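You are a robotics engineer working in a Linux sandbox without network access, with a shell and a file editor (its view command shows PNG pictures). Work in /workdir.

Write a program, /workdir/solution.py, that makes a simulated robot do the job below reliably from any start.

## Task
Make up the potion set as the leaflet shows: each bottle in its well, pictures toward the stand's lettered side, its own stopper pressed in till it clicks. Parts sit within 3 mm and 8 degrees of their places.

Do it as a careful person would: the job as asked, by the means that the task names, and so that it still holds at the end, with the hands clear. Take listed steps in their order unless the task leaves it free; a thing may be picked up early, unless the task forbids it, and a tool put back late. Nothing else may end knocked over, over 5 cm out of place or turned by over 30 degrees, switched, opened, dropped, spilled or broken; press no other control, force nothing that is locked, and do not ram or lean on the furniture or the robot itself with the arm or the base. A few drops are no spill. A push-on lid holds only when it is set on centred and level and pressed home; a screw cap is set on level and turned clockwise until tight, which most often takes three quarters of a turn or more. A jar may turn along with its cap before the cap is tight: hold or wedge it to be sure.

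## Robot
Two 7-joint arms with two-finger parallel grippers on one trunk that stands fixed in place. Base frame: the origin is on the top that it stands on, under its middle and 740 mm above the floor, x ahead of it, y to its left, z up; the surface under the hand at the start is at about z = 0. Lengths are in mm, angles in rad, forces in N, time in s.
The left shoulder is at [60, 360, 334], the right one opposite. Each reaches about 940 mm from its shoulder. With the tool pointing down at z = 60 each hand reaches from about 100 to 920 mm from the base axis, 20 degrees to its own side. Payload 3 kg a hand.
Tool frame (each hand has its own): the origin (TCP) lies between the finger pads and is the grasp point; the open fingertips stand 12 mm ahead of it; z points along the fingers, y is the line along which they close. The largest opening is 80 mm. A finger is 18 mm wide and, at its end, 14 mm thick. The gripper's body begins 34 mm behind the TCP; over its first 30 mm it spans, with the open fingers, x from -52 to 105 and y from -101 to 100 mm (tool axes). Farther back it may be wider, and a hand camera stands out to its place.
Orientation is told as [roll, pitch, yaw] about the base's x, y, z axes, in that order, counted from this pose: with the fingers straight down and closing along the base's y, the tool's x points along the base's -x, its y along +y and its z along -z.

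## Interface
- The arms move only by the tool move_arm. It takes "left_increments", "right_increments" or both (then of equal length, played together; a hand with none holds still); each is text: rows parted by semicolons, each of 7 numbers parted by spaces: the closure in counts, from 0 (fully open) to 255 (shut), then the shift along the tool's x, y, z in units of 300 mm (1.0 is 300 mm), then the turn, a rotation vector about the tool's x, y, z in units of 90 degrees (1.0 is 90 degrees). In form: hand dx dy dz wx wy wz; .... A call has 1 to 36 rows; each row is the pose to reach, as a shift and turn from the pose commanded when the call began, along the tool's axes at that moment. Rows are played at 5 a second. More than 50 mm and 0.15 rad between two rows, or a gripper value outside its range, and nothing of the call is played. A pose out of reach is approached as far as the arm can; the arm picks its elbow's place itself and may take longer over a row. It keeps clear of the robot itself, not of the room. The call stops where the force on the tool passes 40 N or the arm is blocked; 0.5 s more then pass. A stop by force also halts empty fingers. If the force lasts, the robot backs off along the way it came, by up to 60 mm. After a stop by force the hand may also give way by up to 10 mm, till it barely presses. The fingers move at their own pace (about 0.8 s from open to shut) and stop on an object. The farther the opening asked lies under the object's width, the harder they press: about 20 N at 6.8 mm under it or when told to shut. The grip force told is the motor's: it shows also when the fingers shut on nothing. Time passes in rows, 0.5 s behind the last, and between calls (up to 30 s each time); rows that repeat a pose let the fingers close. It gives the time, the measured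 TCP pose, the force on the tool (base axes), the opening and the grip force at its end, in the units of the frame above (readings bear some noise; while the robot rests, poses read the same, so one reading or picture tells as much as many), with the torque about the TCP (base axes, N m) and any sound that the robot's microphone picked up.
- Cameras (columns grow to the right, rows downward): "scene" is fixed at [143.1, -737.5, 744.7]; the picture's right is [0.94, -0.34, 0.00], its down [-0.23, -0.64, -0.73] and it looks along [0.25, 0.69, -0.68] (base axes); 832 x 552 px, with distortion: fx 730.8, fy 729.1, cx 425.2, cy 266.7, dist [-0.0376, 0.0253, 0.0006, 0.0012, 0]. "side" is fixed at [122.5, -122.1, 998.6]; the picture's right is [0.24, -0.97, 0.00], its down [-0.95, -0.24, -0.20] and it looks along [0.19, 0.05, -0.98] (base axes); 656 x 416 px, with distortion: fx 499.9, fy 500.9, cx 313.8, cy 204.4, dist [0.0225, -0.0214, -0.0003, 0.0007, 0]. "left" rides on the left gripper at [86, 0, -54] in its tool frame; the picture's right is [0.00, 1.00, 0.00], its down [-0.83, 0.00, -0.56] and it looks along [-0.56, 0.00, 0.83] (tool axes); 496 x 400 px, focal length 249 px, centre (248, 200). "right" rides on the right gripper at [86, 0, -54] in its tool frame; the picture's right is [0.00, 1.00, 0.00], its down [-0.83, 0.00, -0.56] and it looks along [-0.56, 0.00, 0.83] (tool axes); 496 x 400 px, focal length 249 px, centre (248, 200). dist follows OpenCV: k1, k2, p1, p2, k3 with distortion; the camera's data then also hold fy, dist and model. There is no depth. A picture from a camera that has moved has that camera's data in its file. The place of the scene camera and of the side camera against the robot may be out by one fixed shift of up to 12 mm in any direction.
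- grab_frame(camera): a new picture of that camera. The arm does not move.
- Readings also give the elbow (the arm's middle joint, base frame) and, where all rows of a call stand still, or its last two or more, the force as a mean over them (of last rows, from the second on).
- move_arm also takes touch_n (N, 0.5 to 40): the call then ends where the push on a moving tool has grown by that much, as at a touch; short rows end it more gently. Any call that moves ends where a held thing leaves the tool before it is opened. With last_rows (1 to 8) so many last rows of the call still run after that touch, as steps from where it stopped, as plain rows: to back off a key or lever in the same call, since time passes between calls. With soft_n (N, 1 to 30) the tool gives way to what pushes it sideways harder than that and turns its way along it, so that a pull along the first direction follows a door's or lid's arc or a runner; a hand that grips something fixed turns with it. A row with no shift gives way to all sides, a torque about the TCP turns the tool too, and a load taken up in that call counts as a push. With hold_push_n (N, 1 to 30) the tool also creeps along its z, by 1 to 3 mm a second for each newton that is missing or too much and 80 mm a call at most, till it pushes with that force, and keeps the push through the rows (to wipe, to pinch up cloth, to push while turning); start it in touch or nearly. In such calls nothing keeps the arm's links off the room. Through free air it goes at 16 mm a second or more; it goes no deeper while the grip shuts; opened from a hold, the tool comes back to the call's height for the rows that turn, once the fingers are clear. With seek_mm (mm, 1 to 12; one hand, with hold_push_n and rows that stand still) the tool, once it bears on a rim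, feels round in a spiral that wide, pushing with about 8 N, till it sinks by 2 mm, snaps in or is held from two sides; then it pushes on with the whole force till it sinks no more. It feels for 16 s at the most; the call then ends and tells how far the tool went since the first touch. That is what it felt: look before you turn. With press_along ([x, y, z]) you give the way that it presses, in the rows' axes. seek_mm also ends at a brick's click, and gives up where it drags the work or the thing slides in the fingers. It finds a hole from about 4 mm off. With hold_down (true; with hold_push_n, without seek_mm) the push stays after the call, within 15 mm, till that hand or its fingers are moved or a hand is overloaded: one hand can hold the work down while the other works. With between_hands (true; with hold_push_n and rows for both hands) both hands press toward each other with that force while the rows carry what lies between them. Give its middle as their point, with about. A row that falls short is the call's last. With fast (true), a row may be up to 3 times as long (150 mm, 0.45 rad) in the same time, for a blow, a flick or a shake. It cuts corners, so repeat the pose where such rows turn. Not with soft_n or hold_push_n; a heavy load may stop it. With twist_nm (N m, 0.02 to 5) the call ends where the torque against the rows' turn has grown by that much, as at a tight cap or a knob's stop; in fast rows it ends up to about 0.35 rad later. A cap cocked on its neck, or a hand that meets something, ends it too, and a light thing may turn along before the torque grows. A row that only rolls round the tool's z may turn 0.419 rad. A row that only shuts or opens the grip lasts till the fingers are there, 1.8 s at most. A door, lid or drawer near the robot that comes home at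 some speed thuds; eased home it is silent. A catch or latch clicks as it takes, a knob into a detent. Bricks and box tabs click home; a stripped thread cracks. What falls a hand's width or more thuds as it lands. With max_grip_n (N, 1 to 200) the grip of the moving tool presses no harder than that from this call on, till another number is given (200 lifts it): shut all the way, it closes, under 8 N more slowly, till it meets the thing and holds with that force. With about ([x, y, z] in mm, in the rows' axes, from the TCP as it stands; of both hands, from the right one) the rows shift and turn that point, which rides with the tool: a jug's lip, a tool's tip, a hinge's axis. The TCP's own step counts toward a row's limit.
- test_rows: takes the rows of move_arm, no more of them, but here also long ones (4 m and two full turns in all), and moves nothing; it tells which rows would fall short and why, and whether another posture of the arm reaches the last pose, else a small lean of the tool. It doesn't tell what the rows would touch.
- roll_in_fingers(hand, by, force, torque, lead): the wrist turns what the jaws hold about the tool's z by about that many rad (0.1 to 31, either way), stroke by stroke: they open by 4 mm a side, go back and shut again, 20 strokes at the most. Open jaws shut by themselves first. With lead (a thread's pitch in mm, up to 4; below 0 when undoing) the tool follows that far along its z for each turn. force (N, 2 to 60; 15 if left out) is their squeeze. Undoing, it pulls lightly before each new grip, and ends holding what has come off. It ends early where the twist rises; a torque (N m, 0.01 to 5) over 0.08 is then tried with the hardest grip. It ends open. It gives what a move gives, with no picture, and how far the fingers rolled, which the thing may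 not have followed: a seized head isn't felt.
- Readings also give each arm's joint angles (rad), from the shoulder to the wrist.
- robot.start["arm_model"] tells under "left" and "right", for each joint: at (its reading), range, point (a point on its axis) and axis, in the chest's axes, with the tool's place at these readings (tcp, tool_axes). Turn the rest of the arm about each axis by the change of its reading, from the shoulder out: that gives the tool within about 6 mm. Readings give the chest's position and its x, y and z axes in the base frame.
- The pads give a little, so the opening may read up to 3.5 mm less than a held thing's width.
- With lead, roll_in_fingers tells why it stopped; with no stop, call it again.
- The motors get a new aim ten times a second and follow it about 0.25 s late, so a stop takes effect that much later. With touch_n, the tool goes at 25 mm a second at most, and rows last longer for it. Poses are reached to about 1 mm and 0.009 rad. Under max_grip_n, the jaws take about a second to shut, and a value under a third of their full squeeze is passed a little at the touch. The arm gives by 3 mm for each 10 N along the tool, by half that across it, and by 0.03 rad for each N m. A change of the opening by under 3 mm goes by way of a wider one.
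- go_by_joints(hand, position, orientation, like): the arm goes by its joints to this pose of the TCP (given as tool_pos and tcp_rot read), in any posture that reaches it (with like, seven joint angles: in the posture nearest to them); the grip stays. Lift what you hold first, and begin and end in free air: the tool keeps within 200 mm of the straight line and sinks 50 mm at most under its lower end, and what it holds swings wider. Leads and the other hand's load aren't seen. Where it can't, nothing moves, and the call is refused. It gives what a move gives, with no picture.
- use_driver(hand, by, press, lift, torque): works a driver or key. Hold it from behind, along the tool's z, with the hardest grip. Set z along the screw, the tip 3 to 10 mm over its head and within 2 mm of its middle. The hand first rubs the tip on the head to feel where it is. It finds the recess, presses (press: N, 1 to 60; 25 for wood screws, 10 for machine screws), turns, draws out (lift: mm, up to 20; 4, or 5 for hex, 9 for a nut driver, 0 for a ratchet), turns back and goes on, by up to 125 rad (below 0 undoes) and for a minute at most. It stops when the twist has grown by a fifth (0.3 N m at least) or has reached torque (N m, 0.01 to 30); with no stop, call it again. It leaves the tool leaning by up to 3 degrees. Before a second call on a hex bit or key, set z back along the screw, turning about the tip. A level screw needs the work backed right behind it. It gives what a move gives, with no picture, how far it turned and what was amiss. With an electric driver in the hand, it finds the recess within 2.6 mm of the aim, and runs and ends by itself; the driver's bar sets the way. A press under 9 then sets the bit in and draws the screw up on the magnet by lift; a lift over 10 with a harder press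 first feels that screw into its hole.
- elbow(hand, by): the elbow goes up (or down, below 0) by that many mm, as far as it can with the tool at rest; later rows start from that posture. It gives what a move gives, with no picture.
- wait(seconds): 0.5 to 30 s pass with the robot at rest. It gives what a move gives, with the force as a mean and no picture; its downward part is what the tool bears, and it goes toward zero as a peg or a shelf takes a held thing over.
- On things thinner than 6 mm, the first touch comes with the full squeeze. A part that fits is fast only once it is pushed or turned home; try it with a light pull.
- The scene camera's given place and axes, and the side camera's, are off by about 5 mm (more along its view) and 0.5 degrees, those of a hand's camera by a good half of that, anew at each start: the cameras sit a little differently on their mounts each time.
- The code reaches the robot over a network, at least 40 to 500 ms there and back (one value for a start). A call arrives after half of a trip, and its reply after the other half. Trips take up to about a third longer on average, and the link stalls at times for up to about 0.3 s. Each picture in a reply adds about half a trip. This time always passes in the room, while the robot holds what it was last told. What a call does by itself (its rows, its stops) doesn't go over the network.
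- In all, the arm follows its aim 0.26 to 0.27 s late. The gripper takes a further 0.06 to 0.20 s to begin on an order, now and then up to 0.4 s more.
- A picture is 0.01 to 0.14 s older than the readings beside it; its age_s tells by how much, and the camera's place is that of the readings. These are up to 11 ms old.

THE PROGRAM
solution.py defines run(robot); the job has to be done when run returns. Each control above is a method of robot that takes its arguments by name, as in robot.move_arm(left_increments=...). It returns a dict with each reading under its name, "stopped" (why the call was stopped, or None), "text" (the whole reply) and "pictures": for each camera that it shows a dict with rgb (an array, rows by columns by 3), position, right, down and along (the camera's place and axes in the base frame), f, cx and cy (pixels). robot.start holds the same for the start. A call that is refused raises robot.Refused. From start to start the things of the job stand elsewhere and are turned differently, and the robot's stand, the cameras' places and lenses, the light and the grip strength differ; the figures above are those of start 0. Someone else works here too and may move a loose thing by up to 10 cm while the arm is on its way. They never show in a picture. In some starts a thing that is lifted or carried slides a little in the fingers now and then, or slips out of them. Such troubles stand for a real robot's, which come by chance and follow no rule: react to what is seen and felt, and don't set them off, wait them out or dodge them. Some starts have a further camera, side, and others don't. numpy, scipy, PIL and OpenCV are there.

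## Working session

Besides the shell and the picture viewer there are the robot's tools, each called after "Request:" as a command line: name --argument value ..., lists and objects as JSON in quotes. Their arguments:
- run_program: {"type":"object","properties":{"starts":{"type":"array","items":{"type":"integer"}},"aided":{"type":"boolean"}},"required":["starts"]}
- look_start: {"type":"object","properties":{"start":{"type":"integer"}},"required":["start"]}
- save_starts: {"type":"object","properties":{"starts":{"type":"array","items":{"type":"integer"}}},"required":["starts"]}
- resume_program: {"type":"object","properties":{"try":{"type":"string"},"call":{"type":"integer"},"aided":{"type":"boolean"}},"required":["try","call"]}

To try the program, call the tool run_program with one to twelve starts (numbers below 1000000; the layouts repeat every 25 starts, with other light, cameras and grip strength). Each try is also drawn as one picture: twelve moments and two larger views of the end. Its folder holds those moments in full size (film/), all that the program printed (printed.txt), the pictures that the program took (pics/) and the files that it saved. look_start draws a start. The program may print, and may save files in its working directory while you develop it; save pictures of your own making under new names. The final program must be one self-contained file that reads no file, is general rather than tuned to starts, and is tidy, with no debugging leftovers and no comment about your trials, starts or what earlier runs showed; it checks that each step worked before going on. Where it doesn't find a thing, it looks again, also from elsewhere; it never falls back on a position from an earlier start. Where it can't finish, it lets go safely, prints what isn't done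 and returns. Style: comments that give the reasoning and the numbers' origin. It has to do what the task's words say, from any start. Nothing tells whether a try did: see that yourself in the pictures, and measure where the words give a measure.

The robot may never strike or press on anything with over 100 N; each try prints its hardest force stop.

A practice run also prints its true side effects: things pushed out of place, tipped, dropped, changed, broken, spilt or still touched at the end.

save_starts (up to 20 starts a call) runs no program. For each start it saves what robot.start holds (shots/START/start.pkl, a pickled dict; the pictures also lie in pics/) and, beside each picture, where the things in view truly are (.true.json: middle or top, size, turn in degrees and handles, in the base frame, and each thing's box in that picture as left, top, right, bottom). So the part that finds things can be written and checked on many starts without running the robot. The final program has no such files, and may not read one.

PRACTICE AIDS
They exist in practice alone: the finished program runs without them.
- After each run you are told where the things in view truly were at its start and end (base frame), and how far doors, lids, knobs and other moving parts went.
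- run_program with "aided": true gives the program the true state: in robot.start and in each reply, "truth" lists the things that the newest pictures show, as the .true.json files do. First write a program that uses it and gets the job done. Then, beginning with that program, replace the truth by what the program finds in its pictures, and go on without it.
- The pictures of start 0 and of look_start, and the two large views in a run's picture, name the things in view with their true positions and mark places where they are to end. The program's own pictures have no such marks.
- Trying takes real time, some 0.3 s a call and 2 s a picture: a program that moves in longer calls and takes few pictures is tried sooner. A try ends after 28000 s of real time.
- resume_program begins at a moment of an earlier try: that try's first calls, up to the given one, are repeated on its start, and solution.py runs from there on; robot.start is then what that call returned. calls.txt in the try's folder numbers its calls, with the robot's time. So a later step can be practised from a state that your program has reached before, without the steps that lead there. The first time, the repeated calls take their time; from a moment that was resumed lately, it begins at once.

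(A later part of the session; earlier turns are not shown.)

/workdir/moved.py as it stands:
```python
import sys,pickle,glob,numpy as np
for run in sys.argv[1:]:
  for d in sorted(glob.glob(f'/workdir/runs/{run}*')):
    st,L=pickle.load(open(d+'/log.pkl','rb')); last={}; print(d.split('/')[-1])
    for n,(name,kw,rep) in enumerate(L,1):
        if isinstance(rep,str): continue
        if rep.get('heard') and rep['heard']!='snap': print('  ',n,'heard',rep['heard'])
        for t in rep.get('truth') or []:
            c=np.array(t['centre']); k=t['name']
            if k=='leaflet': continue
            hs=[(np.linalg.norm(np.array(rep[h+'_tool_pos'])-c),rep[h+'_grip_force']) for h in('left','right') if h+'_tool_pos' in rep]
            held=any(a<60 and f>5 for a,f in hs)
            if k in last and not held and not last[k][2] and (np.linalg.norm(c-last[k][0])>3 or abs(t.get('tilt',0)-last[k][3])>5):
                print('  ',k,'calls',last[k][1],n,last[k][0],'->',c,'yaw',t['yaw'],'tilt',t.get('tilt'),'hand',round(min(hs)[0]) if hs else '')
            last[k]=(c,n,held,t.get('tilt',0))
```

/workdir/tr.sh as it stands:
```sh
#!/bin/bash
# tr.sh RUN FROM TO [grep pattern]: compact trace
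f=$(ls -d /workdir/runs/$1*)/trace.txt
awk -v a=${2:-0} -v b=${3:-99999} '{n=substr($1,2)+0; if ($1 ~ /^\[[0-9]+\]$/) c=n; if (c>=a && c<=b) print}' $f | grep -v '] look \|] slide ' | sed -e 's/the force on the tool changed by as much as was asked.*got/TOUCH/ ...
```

Request:
run_program --starts '[3000,3004,3006,3007,3010,3011,3012,3017,3018,3019,3022,3023]' --aided true

```text
start 3000: the program ran to its end; ended at 549 s after 323 calls; force stops 0; side effects: none; picture: runs/032_start3000/film.png
truly, at the start (base frame, mm): potion stand middle [366.0, -97.0, 10.0], turned -90.0 degrees; round potion bottle middle [294.0, -104.0, 35.0], turned -86.0 degrees; square potion bottle middle [454.0, -150.0, 35.0], turned 37.0 degrees; six-sided potion bottle middle [204.0, -17.0, 35.0], turned -129.0 degrees; oval potion bottle middle [300.0, -306.0, 35.0], turned -60.0 degrees; toadstool stopper middle [169.0, 64.0, 20.0], turned 127.0 degrees; pumpkin stopper middle [229.0, 78.0, 21.0], turned 157.0 degrees; crystal stopper middle [162.0, -227.0, 25.0], turned 154.0 degrees; eyeball stopper middle [520.0, -27.0, 20.0], turned 167.0 degrees; leaflet middle [657.0, -171.0, 133.0], turned -91.0 degrees; ghost shade middle [396.0, 253.0, 48.0], turned -100.0 degrees; leaflet middle [645.0, 383.0, 133.0], turned -90.0 degrees
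truly, at the end (base frame, mm): potion stand middle [366.0, -99.0, 10.0], turned -90.0 degrees; round potion bottle middle [367.0, -71.0, 39.0], turned -91.0 degrees; square potion bottle middle [367.0, -183.0, 39.0], turned -90.0 degrees; six-sided potion bottle middle [366.0, -15.0, 39.0], turned -90.0 degrees; oval potion bottle middle [366.0, -127.0, 39.0], turned -89.0 degrees; toadstool stopper middle [367.0, -71.0, 85.0], turned 126.0 degrees; pumpkin stopper middle [367.0, -183.0, 86.0], turned 157.0 degrees; crystal stopper middle [366.0, -15.0, 90.0], turned 151.0 degrees; eyeball stopper middle [366.0, -127.0, 85.0], turned -87.0 degrees
The potion set is made up.
calls 323 real 770 s ['471296']

start 3004: the program ran to its end; ended at 919 s after 590 calls; force stops 0; side effects: none; picture: runs/032_start3004/film.png
truly, at the start (base frame, mm): potion stand middle [421.0, -220.0, 10.0], turned 72.0 degrees; round potion bottle middle [255.0, 43.0, 35.0], turned -102.0 degrees; square potion bottle middle [458.0, 125.0, 35.0], turned -101.0 degrees; six-sided potion bottle middle [348.0, 161.0, 35.0], turned 137.0 degrees; oval potion bottle middle [433.0, 37.0, 35.0], turned -84.0 degrees; toadstool stopper middle [188.0, -198.0, 20.0], turned -111.0 degrees; pumpkin stopper middle [158.0, 39.0, 21.0], turned -101.0 degrees; crystal stopper middle [301.0, -39.0, 25.0], turned -19.0 degrees; eyeball stopper middle [317.0, -103.0, 20.0], turned -151.0 degrees; leaflet middle [668.0, -61.0, 133.0], turned -89.0 degrees; leaflet middle [645.0, 383.0, 133.0], turned -90.0 degrees; ghost shade middle [396.0, 253.0, 48.0], turned -100.0 degrees; night light base middle [361.0, 383.0, 15.0], turned -90.0 degrees; witch hat middle [281.0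, 268.0, 23.0], turned -90.0 degrees
truly, at the end (base frame, mm): potion stand middle [423.0, -218.0, 10.0], turned 71.0 degrees; round potion bottle middle [414.0, -244.0, 39.0], turned 75.0 degrees; square potion bottle middle [450.0, -138.0, 39.0], turned 71.0 degrees; six-sided potion bottle middle [396.0, -298.0, 39.0], turned 72.0 degrees; oval potion bottle middle [432.0, -191.0, 39.0], turned 70.0 degrees; toadstool stopper middle [414.0, -244.0, 85.0], turned -171.0 degrees; pumpkin stopper middle [450.0, -138.0, 86.0], turned -104.0 degrees; crystal stopper middle [396.0, -298.0, 90.0], turned -18.0 degrees; eyeball stopper middle [432.0, -191.0, 85.0], turned -155.0 degrees
Setback: there is no way to carry the round bottle.
Setback: the toadstool stopper is not where it was.
Setback: the fingers did not get round the toadstool stopper.
The potion set is made up.
calls 590 real 1082 s ['445368']

start 3006: the program ran to its end; ended at 475 s after 315 calls; force stops 0; side effects: none; picture: runs/032_start3006/film.png
truly, at the start (base frame, mm): potion stand middle [362.0, -190.0, 10.0], turned -106.0 degrees; round potion bottle middle [341.0, 91.0, 35.0], turned 9.0 degrees; square potion bottle middle [326.0, -7.0, 35.0], turned -29.0 degrees; six-sided potion bottle middle [155.0, -161.0, 35.0], turned -12.0 degrees; oval potion bottle middle [191.0, -245.0, 35.0], turned -92.0 degrees; toadstool stopper middle [88.0, -208.0, 20.0], turned 91.0 degrees; pumpkin stopper middle [266.0, -329.0, 21.0], turned 154.0 degrees; crystal stopper middle [251.0, 21.0, 25.0], turned -122.0 degrees; eyeball stopper middle [391.0, 24.0, 20.0], turned -157.0 degrees; leaflet middle [633.0, -202.0, 133.0], turned -88.0 degrees; ghost shade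 middle [396.0, 203.0, 48.0], turned -100.0 degrees; leaflet middle [645.0, 333.0, 133.0], turned -90.0 degrees
truly, at the end (base frame, mm): potion stand middle [363.0, -191.0, 10.0], turned -106.0 degrees; round potion bottle middle [372.0, -164.0, 39.0], turned -109.0 degrees; square potion bottle middle [340.0, -271.0, 39.0], turned -106.0 degrees; six-sided potion bottle middle [386.0, -110.0, 39.0], turned -106.0 degrees; oval potion bottle middle [356.0, -217.0, 39.0], turned -106.0 degrees; toadstool stopper middle [372.0, -164.0, 85.0], turned -169.0 degrees; pumpkin stopper middle [340.0, -271.0, 86.0], turned 153.0 degrees; crystal stopper middle [386.0, -110.0, 90.0], turned -135.0 degrees; eyeball stopper middle [356.0, -217.0, 85.0], turned -171.0 degrees
The potion set is made up.
calls 315 real 788 s ['406524']

start 3007: the program ran to its end; ended at 2605 s after 1717 calls; force stops 0; side effects: none; picture: runs/032_start3007/film.png
truly, at the start (base frame, mm): potion stand middle [287.0, -55.0, 10.0], turned -85.0 degrees; round potion bottle middle [459.0, 190.0, 35.0], turned -30.0 degrees; square potion bottle middle [167.0, 23.0, 35.0], turned 138.0 degrees; six-sided potion bottle middle [116.0, 122.0, 35.0], turned 4.0 degrees; oval potion bottle middle [147.0, -248.0, 35.0], turned -101.0 degrees; toadstool stopper middle [362.0, -22.0, 20.0], turned 123.0 degrees; pumpkin stopper middle [358.0, 188.0, 21.0], turned -149.0 degrees; crystal stopper middle [146.0, -107.0, 25.0], turned -150.0 degrees; eyeball stopper middle [101.0, -60.0, 20.0], turned 108.0 degrees; leaflet middle [566.0, -148.0, 133.0], turned -84.0 degrees; leaflet middle [595.0, 433.0, 133.0], turned -90.0 degrees; ghost shade middle [346.0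, 303.0, 48.0], turned -100.0 degrees
truly, at the end (base frame, mm): potion stand middle [285.0, -49.0, 10.0], turned -87.0 degrees; round potion bottle middle [284.0, -21.0, 39.0], turned -85.0 degrees; square potion bottle middle [289.0, -133.0, 39.0], turned -87.0 degrees; six-sided potion bottle middle [281.0, 35.0, 39.0], turned -87.0 degrees; oval potion bottle middle [286.0, -77.0, 39.0], turned -87.0 degrees; toadstool stopper middle [284.0, -21.0, 85.0], turned 99.0 degrees; pumpkin stopper middle [289.0, -133.0, 86.0], turned -56.0 degrees; crystal stopper middle [281.0, 35.0, 90.0], turned -145.0 degrees; eyeball stopper middle [79.0, 21.0, 10.0], turned -161.0 degrees
Setback: the six-sided bottle slid in the fingers.
Setback: the eyeball stopper is not where it was.
Setback: there is no way to take the eyeball stopper.
Setback: there is no way to take the eyeball stopper.
Setback: there is no way to take the eyeball stopper.
Setback: there is no way to take the eyeball stopper.
Setback: there is no way to take the eyeball stopper.
Setback: there is no way to take the eyeball stopper.
Setback: there is no way to take the eyeball stopper.
Setback: there is no way to take the eyeball stopper.
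Setback: there is no way to take the eyeball stopper.
Setback: there is no way to take the eyeball stopper.
Setback: there is no way to take the eyeball stopper.
Setback: there is no way to take the eyeball stopper.
Setback: there is no way to take the eyeball stopper.
Setback: there is no way to take the eyeball stopper.
Setback: there is no way to take the eyeball stopper.
Setback: there is no way to take the eyeball stopper.
Setback: there is no way to take the eyeball stopper.
Setback: there is no way to take the eyeball stopper.
Setback: there is no way to take the eyeball stopper.
Setback: there is no way to take the eyeball stopper.
Setback: there is no way to take the eyeball stopper.
Not in place: eyeball stopper.
calls 1717 real 2408 s ['489880']

start 3010: the program ran to its end; ended at 1658 s after 1065 calls; force stops 0; side effects: none; picture: runs/032_start3010/film.png
truly, at the start (base frame, mm): potion stand middle [368.0, -98.0, 10.0], turned -89.0 degrees; round potion bottle middle [92.0, -46.0, 35.0], turned -14.0 degrees; square potion bottle middle [214.0, -76.0, 35.0], turned -136.0 degrees; six-sided potion bottle middle [103.0, -213.0, 35.0], turned -18.0 degrees; oval potion bottle middle [287.0, 94.0, 35.0], turned 138.0 degrees; toadstool stopper middle [278.0, -85.0, 20.0], turned -1.0 degrees; pumpkin stopper middle [461.0, -129.0, 21.0], turned -78.0 degrees; crystal stopper middle [197.0, -178.0, 25.0], turned 0.0 degrees; eyeball stopper middle [406.0, -277.0, 20.0], turned 56.0 degrees; leaflet middle [601.0, -244.0, 133.0], turned -91.0 degrees; leaflet middle [645.0, 333.0, 133.0], turned -90.0 degrees; ghost shade middle [396.0, 203.0, 48.0], turned -100.0 degrees
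truly, at the end (base frame, mm): potion stand middle [364.0, -98.0, 10.0], turned -91.0 degrees; round potion bottle middle [365.0, -70.0, 39.0], turned -92.0 degrees; square potion bottle middle [361.0, -182.0, 39.0], turned -91.0 degrees; six-sided potion bottle middle [366.0, -14.0, 39.0], turned -92.0 degrees; oval potion bottle middle [363.0, -126.0, 39.0], turned -94.0 degrees; toadstool stopper middle [365.0, -70.0, 85.0], turned -95.0 degrees; pumpkin stopper middle [361.0, -182.0, 86.0], turned 55.0 degrees; crystal stopper middle [366.0, -14.0, 90.0], turned -153.0 degrees; eyeball stopper middle [363.0, -126.0, 85.0], turned 61.0 degrees
Setback: the six-sided bottle slipped from the fingers.
Setback: the six-sided bottle slipped from the fingers.
Setback: the six-sided bottle slid in the fingers.
Setback: the toadstool stopper is not where it was.
The potion set is made up.
calls 1065 real 1786 s ['436724']

start 3011: the program ran to its end; ended at 523 s after 331 calls; force stops 0; side effects: none; picture: runs/032_start3011/film.png
truly, at the start (base frame, mm): potion stand middle [436.0, -158.0, 10.0], turned 90.0 degrees; round potion bottle middle [376.0, -1.0, 35.0], turned -99.0 degrees; square potion bottle middle [235.0, 159.0, 35.0], turned 158.0 degrees; six-sided potion bottle middle [344.0, -279.0, 35.0], turned -79.0 degrees; oval potion bottle middle [340.0, -59.0, 35.0], turned 159.0 degrees; toadstool stopper middle [294.0, -179.0, 20.0], turned 21.0 degrees; pumpkin stopper middle [246.0, 99.0, 21.0], turned 34.0 degrees; crystal stopper middle [347.0, -148.0, 25.0], turned 122.0 degrees; eyeball stopper middle [466.0, 54.0, 20.0], turned 166.0 degrees; leaflet middle [645.0, 383.0, 133.0], turned -90.0 degrees; leaflet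 middle [637.0, -178.0, 133.0], turned -83.0 degrees; ghost shade middle [396.0, 253.0, 48.0], turned -100.0 degrees; night light base middle [361.0, 383.0, 15.0], turned -90.0 degrees
truly, at the end (base frame, mm): potion stand middle [435.0, -157.0, 10.0], turned 89.0 degrees; round potion bottle middle [435.0, -184.0, 39.0], turned 88.0 degrees; square potion bottle middle [436.0, -73.0, 39.0], turned 89.0 degrees; six-sided potion bottle middle [434.0, -241.0, 39.0], turned 90.0 degrees; oval potion bottle middle [435.0, -129.0, 39.0], turned 90.0 degrees; toadstool stopper middle [435.0, -184.0, 85.0], turned -25.0 degrees; pumpkin stopper middle [436.0, -73.0, 86.0], turned 123.0 degrees; crystal stopper middle [434.0, -241.0, 90.0], turned 149.0 degrees; eyeball stopper middle [435.0, -129.0, 85.0], turned 120.0 degrees
The potion set is made up.
calls 331 real 826 s ['479868']

start 3012: the program ran to its end; ended at 602 s after 405 calls; force stops 0; side effects: none; picture: runs/032_start3012/film.png
truly, at the start (base frame, mm): potion stand middle [425.0, -216.0, 10.0], turned -79.0 degrees; round potion bottle middle [436.0, 97.0, 35.0], turned 10.0 degrees; square potion bottle middle [495.0, 89.0, 35.0], turned 162.0 degrees; six-sided potion bottle middle [330.0, -29.0, 35.0], turned 80.0 degrees; oval potion bottle middle [143.0, -42.0, 35.0], turned -47.0 degrees; toadstool stopper middle [336.0, -192.0, 20.0], turned -108.0 degrees; pumpkin stopper middle [368.0, 168.0, 21.0], turned -90.0 degrees; crystal stopper middle [266.0, -7.0, 25.0], turned -44.0 degrees; eyeball stopper middle [237.0, 78.0, 20.0], turned 14.0 degrees; leaflet middle [645.0, 383.0, 133.0], turned -90.0 degrees; ghost shade middle [396.0, 253.0, 48.0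], turned -100.0 degrees; leaflet middle [662.0, -136.0, 133.0], turned -85.0 degrees; night light base middle [361.0, 383.0, 15.0], turned -90.0 degrees; witch hat middle [281.0, 268.0, 23.0], turned -90.0 degrees
truly, at the end (base frame, mm): potion stand middle [424.0, -216.0, 10.0], turned -79.0 degrees; round potion bottle middle [419.0, -188.0, 39.0], turned -80.0 degrees; square potion bottle middle [441.0, -299.0, 39.0], turned -79.0 degrees; six-sided potion bottle middle [408.0, -134.0, 39.0], turned -79.0 degrees; oval potion bottle middle [429.0, -244.0, 39.0], turned -79.0 degrees; toadstool stopper middle [419.0, -188.0, 85.0], turned 13.0 degrees; pumpkin stopper middle [441.0, -299.0, 86.0], turned -148.0 degrees; crystal stopper middle [408.0, -134.0, 90.0], turned -48.0 degrees; eyeball stopper middle [429.0, -244.0, 85.0], turned 27.0 degrees
Setback: the toadstool stopper is not where it was.
The potion set is made up.
calls 405 real 894 s ['410932']

start 3017: the program ran to its end; ended at 531 s after 343 calls; force stops 0; side effects: none; picture: runs/032_start3017/film.png
truly, at the start (base frame, mm): potion stand middle [368.0, -78.0, 10.0], turned 20.0 degrees; round potion bottle middle [234.0, 33.0, 35.0], turned 156.0 degrees; square potion bottle middle [111.0, -150.0, 35.0], turned -173.0 degrees; six-sided potion bottle middle [355.0, 78.0, 35.0], turned 62.0 degrees; oval potion bottle middle [334.0, 193.0, 35.0], turned 16.0 degrees; toadstool stopper middle [92.0, 56.0, 20.0], turned 79.0 degrees; pumpkin stopper middle [388.0, -211.0, 21.0], turned -138.0 degrees; crystal stopper middle [325.0, -270.0, 25.0], turned -96.0 degrees; eyeball stopper middle [41.0, -145.0, 20.0], turned -122.0 degrees; leaflet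 middle [606.0, -123.0, 133.0], turned -91.0 degrees
truly, at the end (base frame, mm): potion stand middle [369.0, -79.0, 10.0], turned 20.0 degrees; round potion bottle middle [342.0, -88.0, 39.0], turned 19.0 degrees; square potion bottle middle [448.0, -51.0, 39.0], turned 20.0 degrees; six-sided potion bottle middle [290.0, -108.0, 39.0], turned 20.0 degrees; oval potion bottle middle [395.0, -69.0, 39.0], turned 23.0 degrees; toadstool stopper middle [342.0, -88.0, 85.0], turned 82.0 degrees; pumpkin stopper middle [448.0, -51.0, 86.0], turned -134.0 degrees; crystal stopper middle [290.0, -108.0, 90.0], turned -100.0 degrees; eyeball stopper middle [395.0, -69.0, 85.0], turned -148.0 degrees
The potion set is made up.
calls 343 real 779 s ['440112']

start 3018: the program ran to its end; ended at 695 s after 448 calls; force stops 0; side effects: none; picture: runs/032_start3018/film.png
truly, at the start (base frame, mm): potion stand middle [293.0, -258.0, 10.0], turned 63.0 degrees; round potion bottle middle [361.0, 36.0, 35.0], turned -17.0 degrees; square potion bottle middle [223.0, 189.0, 35.0], turned 140.0 degrees; six-sided potion bottle middle [86.0, -40.0, 35.0], turned -102.0 degrees; oval potion bottle middle [396.0, -45.0, 35.0], turned -23.0 degrees; toadstool stopper middle [299.0, -86.0, 20.0], turned 8.0 degrees; pumpkin stopper middle [106.0, -99.0, 21.0], turned 17.0 degrees; crystal stopper middle [199.0, -316.0, 10.0], turned -73.0 degrees; eyeball stopper middle [117.0, 41.0, 20.0], turned 105.0 degrees; leaflet middle [629.0, -97.0, 133.0], turned -91.0 degrees; ghost shade middle [346.0, 253.0, 48.0], turned -100.0 degrees; leaflet middle [595.0, 383.0, 133.0], turned -90.0 degrees
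truly, at the end (base frame, mm): potion stand middle [292.0, -258.0, 10.0], turned 63.0 degrees; round potion bottle middle [280.0, -283.0, 39.0], turned 64.0 degrees; square potion bottle middle [330.0, -183.0, 39.0], turned 64.0 degrees; six-sided potion bottle middle [253.0, -333.0, 39.0], turned 61.0 degrees; oval potion bottle middle [305.0, -234.0, 39.0], turned 62.0 degrees; toadstool stopper middle [280.0, -283.0, 85.0], turned 11.0 degrees; pumpkin stopper middle [330.0, -183.0, 86.0], turned 51.0 degrees; crystal stopper middle [253.0, -333.0, 90.0], turned -1.0 degrees; eyeball stopper middle [305.0, -234.0, 85.0], turned 110.0 degrees
The potion set is made up.
calls 448 real 940 s ['420808']

start 3019: the program ran to its end; ended at 515 s after 339 calls; force stops 0; side effects: none; picture: runs/032_start3019/film.png
truly, at the start (base frame, mm): potion stand middle [366.0, -47.0, 10.0], turned -90.0 degrees; round potion bottle middle [262.0, 194.0, 35.0], turned 135.0 degrees; square potion bottle middle [266.0, 76.0, 35.0], turned 108.0 degrees; six-sided potion bottle middle [102.0, 82.0, 35.0], turned 156.0 degrees; oval potion bottle middle [299.0, 136.0, 35.0], turned -23.0 degrees; toadstool stopper middle [484.0, -25.0, 20.0], turned 8.0 degrees; pumpkin stopper middle [311.0, -202.0, 21.0], turned -88.0 degrees; crystal stopper middle [279.0, -280.0, 25.0], turned 10.0 degrees; eyeball stopper middle [288.0, -4.0, 20.0], turned 52.0 degrees; leaflet middle [632.0, -129.0, 133.0], turned -84.0 degrees; leaflet middle [645.0, 433.0, 133.0], turned -90.0 degrees; ghost shade middle [396.0, 303.0, 48.0], turned -100.0 degrees; night light base middle [361.0, 433.0, 15.0], turned -90.0 degrees
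truly, at the end (base frame, mm): potion stand middle [365.0, -48.0, 10.0], turned -89.0 degrees; round potion bottle middle [365.0, -19.0, 39.0], turned -89.0 degrees; square potion bottle middle [366.0, -132.0, 39.0], turned -89.0 degrees; six-sided potion bottle middle [363.0, 37.0, 39.0], turned -89.0 degrees; oval potion bottle middle [365.0, -75.0, 39.0], turned -89.0 degrees; toadstool stopper middle [365.0, -19.0, 85.0], turned 26.0 degrees; pumpkin stopper middle [366.0, -132.0, 86.0], turned -87.0 degrees; crystal stopper middle [363.0, 37.0, 90.0], turned 0.0 degrees; eyeball stopper middle [365.0, -75.0, 85.0], turned 69.0 degrees
The potion set is made up.
calls 339 real 833 s ['389980']

start 3022: the program ran to its end; ended at 557 s after 320 calls; force stops 0; side effects: none; picture: runs/032_start3022/film.png
truly, at the start (base frame, mm): potion stand middle [392.0, -129.0, 10.0], turned 37.0 degrees; round potion bottle middle [453.0, 30.0, 35.0], turned -121.0 degrees; square potion bottle middle [390.0, 122.0, 35.0], turned -24.0 degrees; six-sided potion bottle middle [248.0, 39.0, 35.0], turned -73.0 degrees; oval potion bottle middle [218.0, -145.0, 35.0], turned 47.0 degrees; toadstool stopper middle [189.0, 19.0, 20.0], turned 10.0 degrees; pumpkin stopper middle [399.0, -282.0, 21.0], turned 144.0 degrees; crystal stopper middle [353.0, 43.0, 25.0], turned 149.0 degrees; eyeball stopper middle [163.0, -202.0, 20.0], turned 85.0 degrees; leaflet middle [657.0, -165.0, 133.0], turned -86.0 degrees; ghost shade middle [396.0, 253.0, 48.0], turned -100.0 degrees
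truly, at the end (base frame, mm): potion stand middle [392.0, -128.0, 10.0], turned 38.0 degrees; round potion bottle middle [369.0, -145.0, 39.0], turned 35.0 degrees; square potion bottle middle [458.0, -76.0, 39.0], turned 37.0 degrees; six-sided potion bottle middle [325.0, -180.0, 39.0], turned 38.0 degrees; oval potion bottle middle [414.0, -111.0, 39.0], turned 37.0 degrees; toadstool stopper middle [369.0, -145.0, 85.0], turned 16.0 degrees; pumpkin stopper middle [458.0, -76.0, 86.0], turned 167.0 degrees; crystal stopper middle [325.0, -180.0, 90.0], turned 161.0 degrees; eyeball stopper middle [414.0, -111.0, 85.0], turned 93.0 degrees
The potion set is made up.
calls 320 real 793 s ['445172']

start 3023: the program ran to its end; ended at 635 s after 394 calls; force stops 0; side effects: none; picture: runs/032_start3023/film.png
truly, at the start (base frame, mm): potion stand middle [236.0, 6.0, 10.0], turned 91.0 degrees; round potion bottle middle [104.0, -89.0, 35.0], turned 134.0 degrees; square potion bottle middle [399.0, -10.0, 35.0], turned -139.0 degrees; six-sided potion bottle middle [151.0, 225.0, 35.0], turned 121.0 degrees; oval potion bottle middle [104.0, 32.0, 35.0], turned 18.0 degrees; toadstool stopper middle [351.0, -202.0, 20.0], turned -111.0 degrees; pumpkin stopper middle [373.0, 125.0, 21.0], turned 55.0 degrees; crystal stopper middle [17.0, -172.0, 25.0], turned -137.0 degrees; eyeball stopper middle [286.0, -202.0, 20.0], turned 56.0 degrees; leaflet middle [562.0, -11.0, 133.0], turned -92.0 degrees; leaflet middle [545.0, 433.0, 133.0], turned -90.0 degrees; ghost shade middle [296.0, 303.0, 48.0], turned -100.0 degrees
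truly, at the end (base frame, mm): potion stand middle [236.0, 5.0, 10.0], turned 91.0 degrees; round potion bottle middle [237.0, -23.0, 39.0], turned 92.0 degrees; square potion bottle middle [234.0, 89.0, 39.0], turned 91.0 degrees; six-sided potion bottle middle [239.0, -80.0, 39.0], turned 92.0 degrees; oval potion bottle middle [236.0, 33.0, 39.0], turned 92.0 degrees; toadstool stopper middle [237.0, -23.0, 85.0], turned -96.0 degrees; pumpkin stopper middle [234.0, 89.0, 86.0], turned 55.0 degrees; crystal stopper middle [238.0, -80.0, 90.0], turned -178.0 degrees; eyeball stopper middle [236.0, 33.0, 85.0], turned 56.0 degrees
Setback: the round bottle slid in the fingers.
The potion set is made up.
calls 394 real 885 s ['447952']
```

```bash
cd /workdir; python3 moved.py 032_start3007; W=170 ./tr.sh 032_start3007 330 520 'bring|approach|SETB|search_p.*eye|test' | cut -c1-190 | head -40; cat t47.py
```

```text
032_start3007
   eyeball stopper calls 396 397 [101. -60.  20.] -> [76. 24. 12.] yaw -140.0 tilt 98 hand 111
   eyeball stopper calls 397 398 [76. 24. 12.] -> [79. 21. 10.] yaw -162.0 tilt 88 hand 
[344] == bring crystal stopper {'aside': False}
[347] approach crystal stopper left cost 2.7 final True width 21 height 16 lean -10 goal [280.97 33.05 65. ] yaw 2.2 tilt 0.0
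[369] == bring toadstool stopper {'aside': False}
[372] approach toadstool stopper left cost 2.6 final True width 26 height 30 lean -10 goal [283.33 -22.92 65. ] yaw -23.6 tilt 0.0
[394] == bring eyeball stopper {'aside': False}
[397] approach eyeball stopper left cost 3.9 final True width 23 height 24 lean -20 goal [285.68 -78.71 65. ] yaw 2.9 tilt 0.0
[398] SETBACK the eyeball stopper is not where it was
[399] == bring eyeball stopper {'aside': False}
[407] search_part eyeball stopper [87.11 3.73 10.18] yaw 112.7 tilt 88.7 score 0.50
[407] search_propped eyeball stopper [87.3 3.97 10.96] yaw -55.8 tilt 91.8 score 0.53
[411] search_part eyeball stopper [86.24 3.44 9.95] yaw 112.5 tilt 88.4 score 0.54
[411] search_propped eyeball stopper None score 0.00
[412] test left hand would fall short: row 7 (row 7: the arm would meet the robot's body; short by 1.0 mm and 0.122 rad; another posture of the arm reaches the last pose)
[413] test left hand would fall short: row 11 (row 11: the arm would meet the robot's body; short by 10.0 mm and 0.0 rad; another posture of the arm reaches the last pose
[414] test left hand would fall short: row 11 (row 11: the arm would meet the robot's body; short by 12.0 mm and 0.0 rad; another posture of the arm reaches the last pose
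[418] search_part eyeball stopper [86.13 3.09 9.61] yaw 112.6 tilt 88.4 score 0.54
[418] search_propped eyeball stopper [87.44 3.68 11. ] yaw 20.1 tilt 91.8 score 0.55
[418] SETBACK there is no way to take the eyeball stopper
[465] search_part eyeball stopper [86.7 3.38 9.52] yaw 112.6 tilt 88.8 score 0.56
[465] == bring eyeball stopper {'aside': False}
[473] search_part eyeball stopper [86.27 3.51 9.39] yaw 112.0 tilt 88.2 score 0.55
[473] search_propped eyeball stopper None score 0.00
[477] search_part eyeball stopper [86.39 3.43 9.63] yaw 102.9 tilt 88.7 score 0.58
[477] search_propped eyeball stopper [86.41 3.44 9.9 ] yaw 24.0 tilt 89.8 score 0.60
[481] search_part eyeball stopper [86.34 3.45 9.69] yaw 112.0 tilt 88.5 score 0.59
[481] search_propped eyeball stopper None score 0.00
[481] SETBACK there is no way to take the eyeball stopper
exec(open('t31.py').read().split("if __name__")[0])
r=Run('023_start5'); print(sorted(r.states))
for c,k in ((110,1),(215,2),(400,3)):
    job=r.job(c); print(job.call); show(job,BOTTLES[k],True,2)
for c,k in ((523,0),(550,1),(580,2),(603,3)):
    job=r.job(c); print(job.call); show(job,STOPPERS[k],True,2)
```

```bash
cd /workdir && ls && wc -l src/*.py && cat src/g_zchoose.py
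```

```text
build.sh
dev.py
e1.py
ed.py
exp1.py
exp2.py
exp3.py
geo.py
inhand.sh
mont.py
moved.py
p.py
pics
plotall.py
prof.py
replay.py
resume.txt
runs
shots
solution.py
src
src_bak17
src_bak21
src_bak24
src_bak25
src_bak26
st.py
start0
states
t1.py
t10.py
t11.py
t12.py
t13.py
t14.py
t15.py
t16.py
t17.py
t18.py
t19.py
t2.py
t20.py
t21.py
t22.py
t23.py
t24.py
t25.py
t26.py
t27.py
t28.py
t29.py
t3.py
t30.py
t31.py
t32.py
t33.py
t34.py
t35.py
t36.py
t4.py
t40.py
t41.py
t42.py
t43.py
t44.py
t45.py
t46.py
t47.py
t48.py
t49.py
t5.py
t50.py
t51.py
t52.py
t53.py
t54.py
t55.py
t56.py
t57.py
t58.py
t59.py
t6.py
t60.py
t61.py
t62.py
t63.py
t64.py
t65.py
t66.py
t67.py
t68.py
t69.py
t7.py
t70.py
t8.py
t9.py
t_col.py
t_stand.py
tests.pkl
tr.sh
v
v_log.py
wrap.py
xlib.py
xlib2.py
   194 src/a_shapes.py
   263 src/b_view.py
   341 src/c_parts.py
    91 src/d_room.py
   267 src/e_arm.py
   175 src/f_plan.py
   170 src/g_table.py
   129 src/g_zchoose.py
   534 src/h_job.py
  2164 total


# ----------------------------------------------------------- choosing a move

HOVER = 55.0  # the open fingers wait this far above a grasp, which is clear of the part's top
LIFT = 20.0   # a part is first raised this far, straight up


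def depth_of(kind):
    """How deep a part goes into its well or neck."""
    return WELL_DEPTH if kind.is_bottle else PLUG_LENGTH


@dataclass(eq=False)
class Move:
    """One arm takes a part by one grasp and brings it to a goal."""
    cost: float
    arm: Arm
    grasp: Grasp
    goal: np.ndarray
    final: bool = False

    @property
    def opening(self):
        return self.grasp.width + 2 * FINGER_GAP

    def entry(self, kind):
        """How far above its goal the carried part comes to a halt."""
        return 14 + self.final * depth_of(kind)


class Planner:
    """Weighs the ways to move one part, on the table as it is now.  obstacles has those of each arm."""

    def __init__(self, kind, table, obstacles):
        self.kind, self.table, self.obstacles = kind, table, obstacles
        self.pose = table.at[kind]
        self.known = {}  # many grasps and goals share their tool poses

    def effort(self, arm, poses, opening):
        """The cost of taking or giving in these poses; the way up from there may lead past a shoulder."""
        keys = [(arm, opening, row.tobytes()) for row in np.int32(np.round(poses[:, :3] * [50, 50, 50, 1]))]
        new = {key: pose for key, pose in zip(keys, poses) if key not in self.known}
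        if new:
            poses, obstacles = np.array(list(new.values())), self.obstacles[arm]
            cost = discomfort(arm, poses, opening, obstacles)
            above = raised(poses[np.isfinite(cost)], HOVER + 40)
            cost[np.isfinite(cost)] += np.minimum(0.5 * discomfort(arm, above, opening, obstacles), 12)
            self.known.update(zip(new, cost))
        return np.array([self.known[key] for key in keys])

    def blindness(self, poses, goal):
        """How far the part's well or neck is hidden from the camera, when the tool is just above these poses."""
        depth = depth_of(self.kind)
        beside = [rod(*apply(self.table.at[other], [(0, 0, 10), (0, 0, other.height - 5)]), 12)
                  for other in self.table.seated if other is not PARTNER.get(self.kind)]
        return hidden(raised(poses, depth + 9), goal[:3, 3] + depth * UP, np.vstack([POST] + beside))

    def moves(self, pose, goals, choice, final=False):
        """The ways to bring the part from this pose to one of the goals, by one of these grasps."""
        moves = []
        for arm, width in product(self.obstacles, {grasp.width for grasp in choice}):
            grasps = [grasp for grasp in choice if grasp.width == width]
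            tools, opening = np.array([grasp.tool for grasp in grasps]), width + 2 * FINGER_GAP
            taking = self.effort(arm, pose @ tools, opening) + [grasp.cost for grasp in grasps]
            index = np.flatnonzero(np.isfinite(taking))
            if len(index):
                taking[index] += 10 * hidden(raised(pose, HOVER) @ tools[index], middle_of(self.kind, pose))
                ends = np.concatenate([goal @ tools[index] for goal in goals])
                costs = taking[index] + self.effort(arm, ends, opening).reshape(len(goals), -1)
                if final:
                    costs += 4 * self.blindness(ends, goals[0]).reshape(costs.shape)
                # A short turn of the wrist under load is the safer one.
                costs += [[0.3 * length(turn_between(pose, goal))] for goal in goals]
                moves += [Move(costs[g, i], arm, grasps[index[i]], goals[g], final)
                          for g, i in np.argwhere(np.isfinite(costs))]
        return moves

    def relays(self, spot, goals):
        """Moves to a free spot, where the part stands or lies as it does now, each with the cost of going on."""
        kind, pose, grasps = self.kind, self.pose, grasps_of(self.kind)
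        tilt = 0 if tilt_of(pose) < 0.5 else min(kind.rests, key=lambda rest: abs(rest - tilt_of(pose)))
        roll = np.arctan2(pose[2, 1], -pose[2, 0]) if tilt else 0
        rests = [resting(kind, tilt, yaw, roll, spot) for yaw in YAWS]
        onward = {id(rest): min([move.cost for move in self.moves(rest, goals[::1 + len(goals) // 13], grasps)] + [40])
                  for rest in rests}
        return [replace(move, cost=move.cost + 3 + onward[id(move.goal)])
                for move in self.moves(pose, rests, grasps + (skew_grasps(kind, pose) if tilt else []))]

    def prices(self, moves, at_work, failures):
        """The moves' costs, raised for a change of arms and for tool poses like those that have failed."""
        arms = np.array([move.arm.sign for move in moves])
        tools = np.array([move.grasp.tool for move in moves])
        ends = np.stack([self.pose @ tools, np.array([move.goal for move in moves]) @ tools], 1)
        prices = [move.cost for move in moves] + 1.5 * (arms != at_work.sign)
        for arm, failed in failures:
            unlike = (((ends - failed)[..., :3, :] / [0.6, 0.6, 0.6, 40]) ** 2).sum((2, 3))  # 1 at 25 degrees or 40 mm
            prices += (arms == arm.sign) * (0.2 + 6 * np.exp(-unlike).sum(1))
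        return prices

    def choices(self, ready, at_work, failures):
        """Moves to try, the most promising first; failures may grow meanwhile.

        They lead to the part's place if it is ready for that, else to a free
        spot; where those are hard or have failed, there are ways round.
        """
        kind, fallen = self.kind, tilt_of(self.pose) > 0.5
        spots, home = self.table.free_spots(kind), self.table.ahead(kind).home(kind)
        if not kind.is_bottle:
            goals = [home @ spin('z', turn) for turn in np.arange(0, TURN, rad(30 if kind.turns else 15))]
        elif ready:
            goals = [home]
        else:
            goals = [resting(kind, 0, yaw, 0, spot) for spot in spots for yaw in YAWS]
            spots = spots if fallen else []
        moves = self.moves(self.pose, goals, grasps_of(kind), ready) if ready or kind.is_bottle else []
        easy = 16 if fallen else 11  # standing a part up takes a grasp that leans far, and costs more in any case
        for _ in range(30):
            while spots and (not moves or self.prices(moves, at_work, failures).min() > easy):
                moves, easy = moves + self.relays(spots.pop(0), goals), 45
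            if moves:
                yield moves.pop(self.prices(moves, at_work, failures).argmin())

    def carry(self, move):
        """A clear way from just above the part's place to just above its goal, with 2 mm to spare, or None."""
        tool = move.grasp.tool
        start, goal = raised(self.pose @ tool, LIFT), raised(move.goal @ tool, move.entry(self.kind))
        load = apply(inverse(tool), self.kind.skin)
        return next(routes(move.arm, start, goal, move.grasp.width, self.obstacles[move.arm], load, 0.5), None)
```

```bash
cd /workdir && cat src/f_plan.py
```

```text
# ------------------------------------------------------------------ planning

FINGER_GAP = 5.0  # room on each side of a part when the fingers go round it


@dataclass(eq=False)
class Grasp:
    tool: np.ndarray  # in the part's frame
    width: float
    height: float     # where on the part's axis the pads close
    cost: float


def clears_hand(kind, tool):
    """Whether the part stays off the hand's body, which is all boxes from the seventh on."""
    midair = shift(300, 0, 500)
    return hand_clearance([midair @ tool], 80, balls(apply(midair, kind.skin), 0), 6)[0] > 4


@lru_cache(maxsize=None)
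def grasps_of(kind):
    """All ways to take a part: the pads close across its axis, and the hand may lean about the line between them.

    The fingertips stand 12 mm ahead of the TCP, so the TCP is held back from the axis where the table is near.
    """
    anyhow = np.arange(24) * TURN / 24
    if kind.is_bottle:
        # The faces guide a bottle best.  The lip, which lets it turn and from which a short slide drops it, is
        # for when they can't be got at, and the edges between them for when it lies on one of them.
        edges = {'orange': rad(range(0, 360, 60)), 'red': rad([0, 180])}.get(kind.colour, ())
        holds = [(41, 4, kind.flats or anyhow, 0), (68, 4.5, anyhow, 10), (41, 4, edges, 5)]
    elif kind.colour == 'cyan':  # the crystal tapers, so it is held by its collar
        holds = [(16, 8, anyhow, 0), (17, 4, anyhow, 1)]
    elif kind.colour == 'white':  # a ball turns freely between the pads, unless they reach its collar too
        holds = [(24, back, anyhow, cost) for back, cost in ((3.4, 0), (7, 1.5))]
    else:
        holds = [(kind.mark, back, anyhow, cost) for back, cost in ((-1, 0), (4, 0.5), (7, 2))]
    grasps = []
    for height, back, directions, cost in holds:
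        near = kind.corners if not kind.is_bottle or height < 50 else kind.pieces[2].corners
        for lean in range(-110, 111, 10):
            tools = [tool_pose((0, 0, height), direction - TURN / 4, rad(lean)) @ shift(0, 0, -back)
                     for direction in directions]
            if tools and clears_hand(kind, tools[0]):
                # A camera that is raised sees less of the part's foot.
                grasps += [Grasp(tool, round(np.ptp(near @ tool[:3, 1])), height,
                                 cost + (lean / (22 if lean > 0 else 30)) ** 2) for tool in tools]
    return grasps


def skew_grasps(kind, pose):
    """Ways to take a fallen part at any angle to its axis, which do for getting it out of a tight place."""
    middle, grasps = apply(pose, [0, 0, kind.mark]), []
    for yaw, pitch in lattice(np.arange(24) * TURN / 24, rad(np.arange(-30, 51, 10))):
        # The fingertips' lowest edge stays 3 mm above the table.
        back = max(3, 12 + (3 + 9 * abs(np.sin(pitch)) - middle[2]) / np.cos(pitch))
        tool = inverse(pose) @ tool_pose(middle, yaw, pitch) @ shift(0, 0, -back)
        x, y, _ = apply(inverse(tool), kind.skin).T
        y = y[np.abs(x) < 14]
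        tool = tool @ shift(0, (y.min() + y.max()) / 2, 0)
        if np.ptp(y) < 64 and clears_hand(kind, tool):
            skew = np.arcsin(min(1, abs(tool[2, 1])))
            grasps.append(Grasp(tool, 8 * np.ceil(np.ptp(y) / 8), kind.mark, 10 + 5 * skew + (pitch / 0.5) ** 2))
    return grasps


def discomfort(arm, poses, opening, obstacles, least=2.0):
    """A cost for each tool pose that grows near obstacles and the joints' ends; infinite where it can't be."""
    cost = np.full(len(poses), np.inf)
    index = np.flatnonzero((poses[:, 2, 2] < -0.25) & (np.abs(poses[:, 2, 1]) < 0.2))  # fingers down and level
    if len(index):
        joints, spare = arm.solve(poses[index])
        # By swinging its elbow the robot gets a little past the ends that this model sees.
        index, joints, spare = (values[spare > -0.08] for values in (index, joints, spare))
    if len(index):
        links = link_clearance(arm, joints, obstacles)
        gaps = np.minimum(hand_clearance(poses[index], opening, obstacles), links)
        # The robot's own check may object to links that come within 50 mm of the post or the other arm.
        crowding = 3 * ramp(gaps, least + 12, least) ** 2 + 0.5 * ramp(gaps, 40, 0) + 2.5 * ramp(links, 55, 5)
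        strain = 3 * ramp(spare, 0.4, 0.06) ** 2 + 6 * ramp(spare, 0.06, -0.08)
        cost[index] = np.where(gaps > least, crowding + strain, np.inf)
    return cost


def link_clearance(arm, joints, obstacles):
    links = arm.links(joints)
    gaps = to_fence(links[..., :3], links[..., 3:])
    for radius in np.unique(obstacles[:, 3]):
        distance = cKDTree(obstacles[obstacles[:, 3] == radius, :3]).query(links[..., :3], distance_upper_bound=250)[0]
        gaps = np.minimum(gaps, distance - radius - links[..., 3])
    return gaps.min(1)


def hidden(poses, point, behind=POST):
    """For each tool pose, from 0 to 1: how far these balls hide a point from the camera."""
    eyes = (poses @ HAND_CAMERA)[:, None, :3, 3]
    ways = point - eyes
    along = np.clip(((behind[:, :3] - eyes) * ways).sum(2) / length(ways) ** 2, 0, 1)
    return ramp((length(eyes + along[..., None] * ways - behind[:, :3]) - behind[:, 3]).min(1), 15, -5)


def routes(arm, start, goal, opening, obstacles, load=None, leeway=2.5):
    """Clear ways from start to goal, the plainest first: straight up, round the shoulder, straight down.

    load is the held part's skin in the tool frame.  It is carried low, so that it has not far to fall;
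    but where there is room, the way runs and ends higher by as much as it can slide down between the
    pads.  An empty hand passes above the tallest part (115 mm).
    """
    step = 44 if load is None else 34
    sags = [0] if load is None else [max(0, (load @ goal[2, :3]).max()), 0]
    tree = cKDTree(obstacles[obstacles[:, 3] < 15, :3])  # the things on the table, without the robot's own parts
    known = {}

    def room(poses):
        gaps = hand_clearance(poses, opening, obstacles)
        if load is None:
            return gaps
        skins = apply_each(poses, load)
        posts = length(skins[:, ::4, None] - POST[:, :3]) - POST[:, 3]
        return np.min([gaps, tree.query(skins, distance_upper_bound=40)[0].min(1), skins[..., 2].min(1) - 5,
                       posts.min((1, 2)) + 5], 0)

    # Near its ends a way need not be freer than they are, less the leeway.
    ends = np.array([start, goal])
    at_ends, for_links = room(ends) - leeway, min(0, link_clearance(arm, arm.solve(ends)[0], obstacles).min() - leeway)

    def is_clear(a, b):
        key = np.round([a, b], 3).tobytes()
        if key not in known:
            poses = np.array(arm.sweep(a, b, 20) + [b])
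            needed = np.minimum(13, (at_ends + 0.25 * length(poses[:, None, :2, 3] - ends[:, :2, 3])).min(1))
            known[key] = (np.all(room(poses) >= needed)
                          and link_clearance(arm, arm.solve(poses[::-2])[0], obstacles).min() >= for_links)
        return known[key]

    def exits(pose, z):
        """Straight up to this height; or, out of a tight place, toward the hub after, while or before rising."""
        aside = shift(*70 * unit((arm.hub - pose)[:3, 3] * [1, 1, 0])) @ pose
        above, beside, level = (raised(p, max(0, z - p[2, 3]))
                                for p in (pose, aside, arm.unfold(arm.fold(aside) * [1, 1, 1, 1, 0, 0])))
        return [[above], [above, beside], [level], [aside, beside]]

    lowest = max(min(start[2, 3], goal[2, 3]), 150 if load is None else 0)
    plans = [(0, 0)] + [pair for way in (1, 2, 3) for pair in ((way, 0), (0, way), (way, way))]
    for (out, back), by_hub in product(plans, (False, True)):
        for z in lowest + np.array([0, 20, 40, 65, 95, 135, 190, 260]):
            first, last = [start] + exits(start, z)[out], exits(goal, z)[back][::-1] + [goal]
            corners = first + by_hub * [raised(arm.hub, z - arm.hub[2, 3])] + last
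            if all(is_clear(a, b) for part in (first, last, corners) for a, b in pairwise(part)):
                for sag in sags:
                    legs = list(pairwise([start] + [raised(corner, sag) for corner in corners[1:]]))
                    if all(is_clear(a, b) for a, b in legs):
                        # The arm follows 0.26 s late and cuts corners, so each leg eases to a halt.
                        yield [pose for a, b in legs for pose in arm.sweep(a, b, step)] + [raised(goal, sag)]
                break


def thinned(poses, most=30):
    """Fewer poses of the same way, for the robot's own check."""
    return [poses[i] for i in np.unique(np.linspace(0, len(poses) - 1, min(most, 2 + len(poses) // 3)).astype(int))]


def viewpoints(point, distances=(190, 250), elevations=(42, 55, 70)):
    """Tool poses from which the camera has this point clear of the fingers."""
    poses = []
    for distance, elevation, azimuth, aside in lattice(distances, rad(elevations), np.arange(24) * TURN / 24,
                                                       rad([-25, 0, 25])):
        eye = point + distance * np.array([np.cos(azimuth) * np.cos(elevation), np.sin(azimuth) * np.cos(elevation),
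                                           np.sin(elevation)])
        # With the fingers straight down the camera looks 56 degrees below level.
        pose = tool_pose(eye, azimuth + np.pi + aside, elevation - rad(56 + 7))
        poses.append(pose @ shift(*-HAND_CAMERA[:3, 3]))
    return np.array(poses)
```

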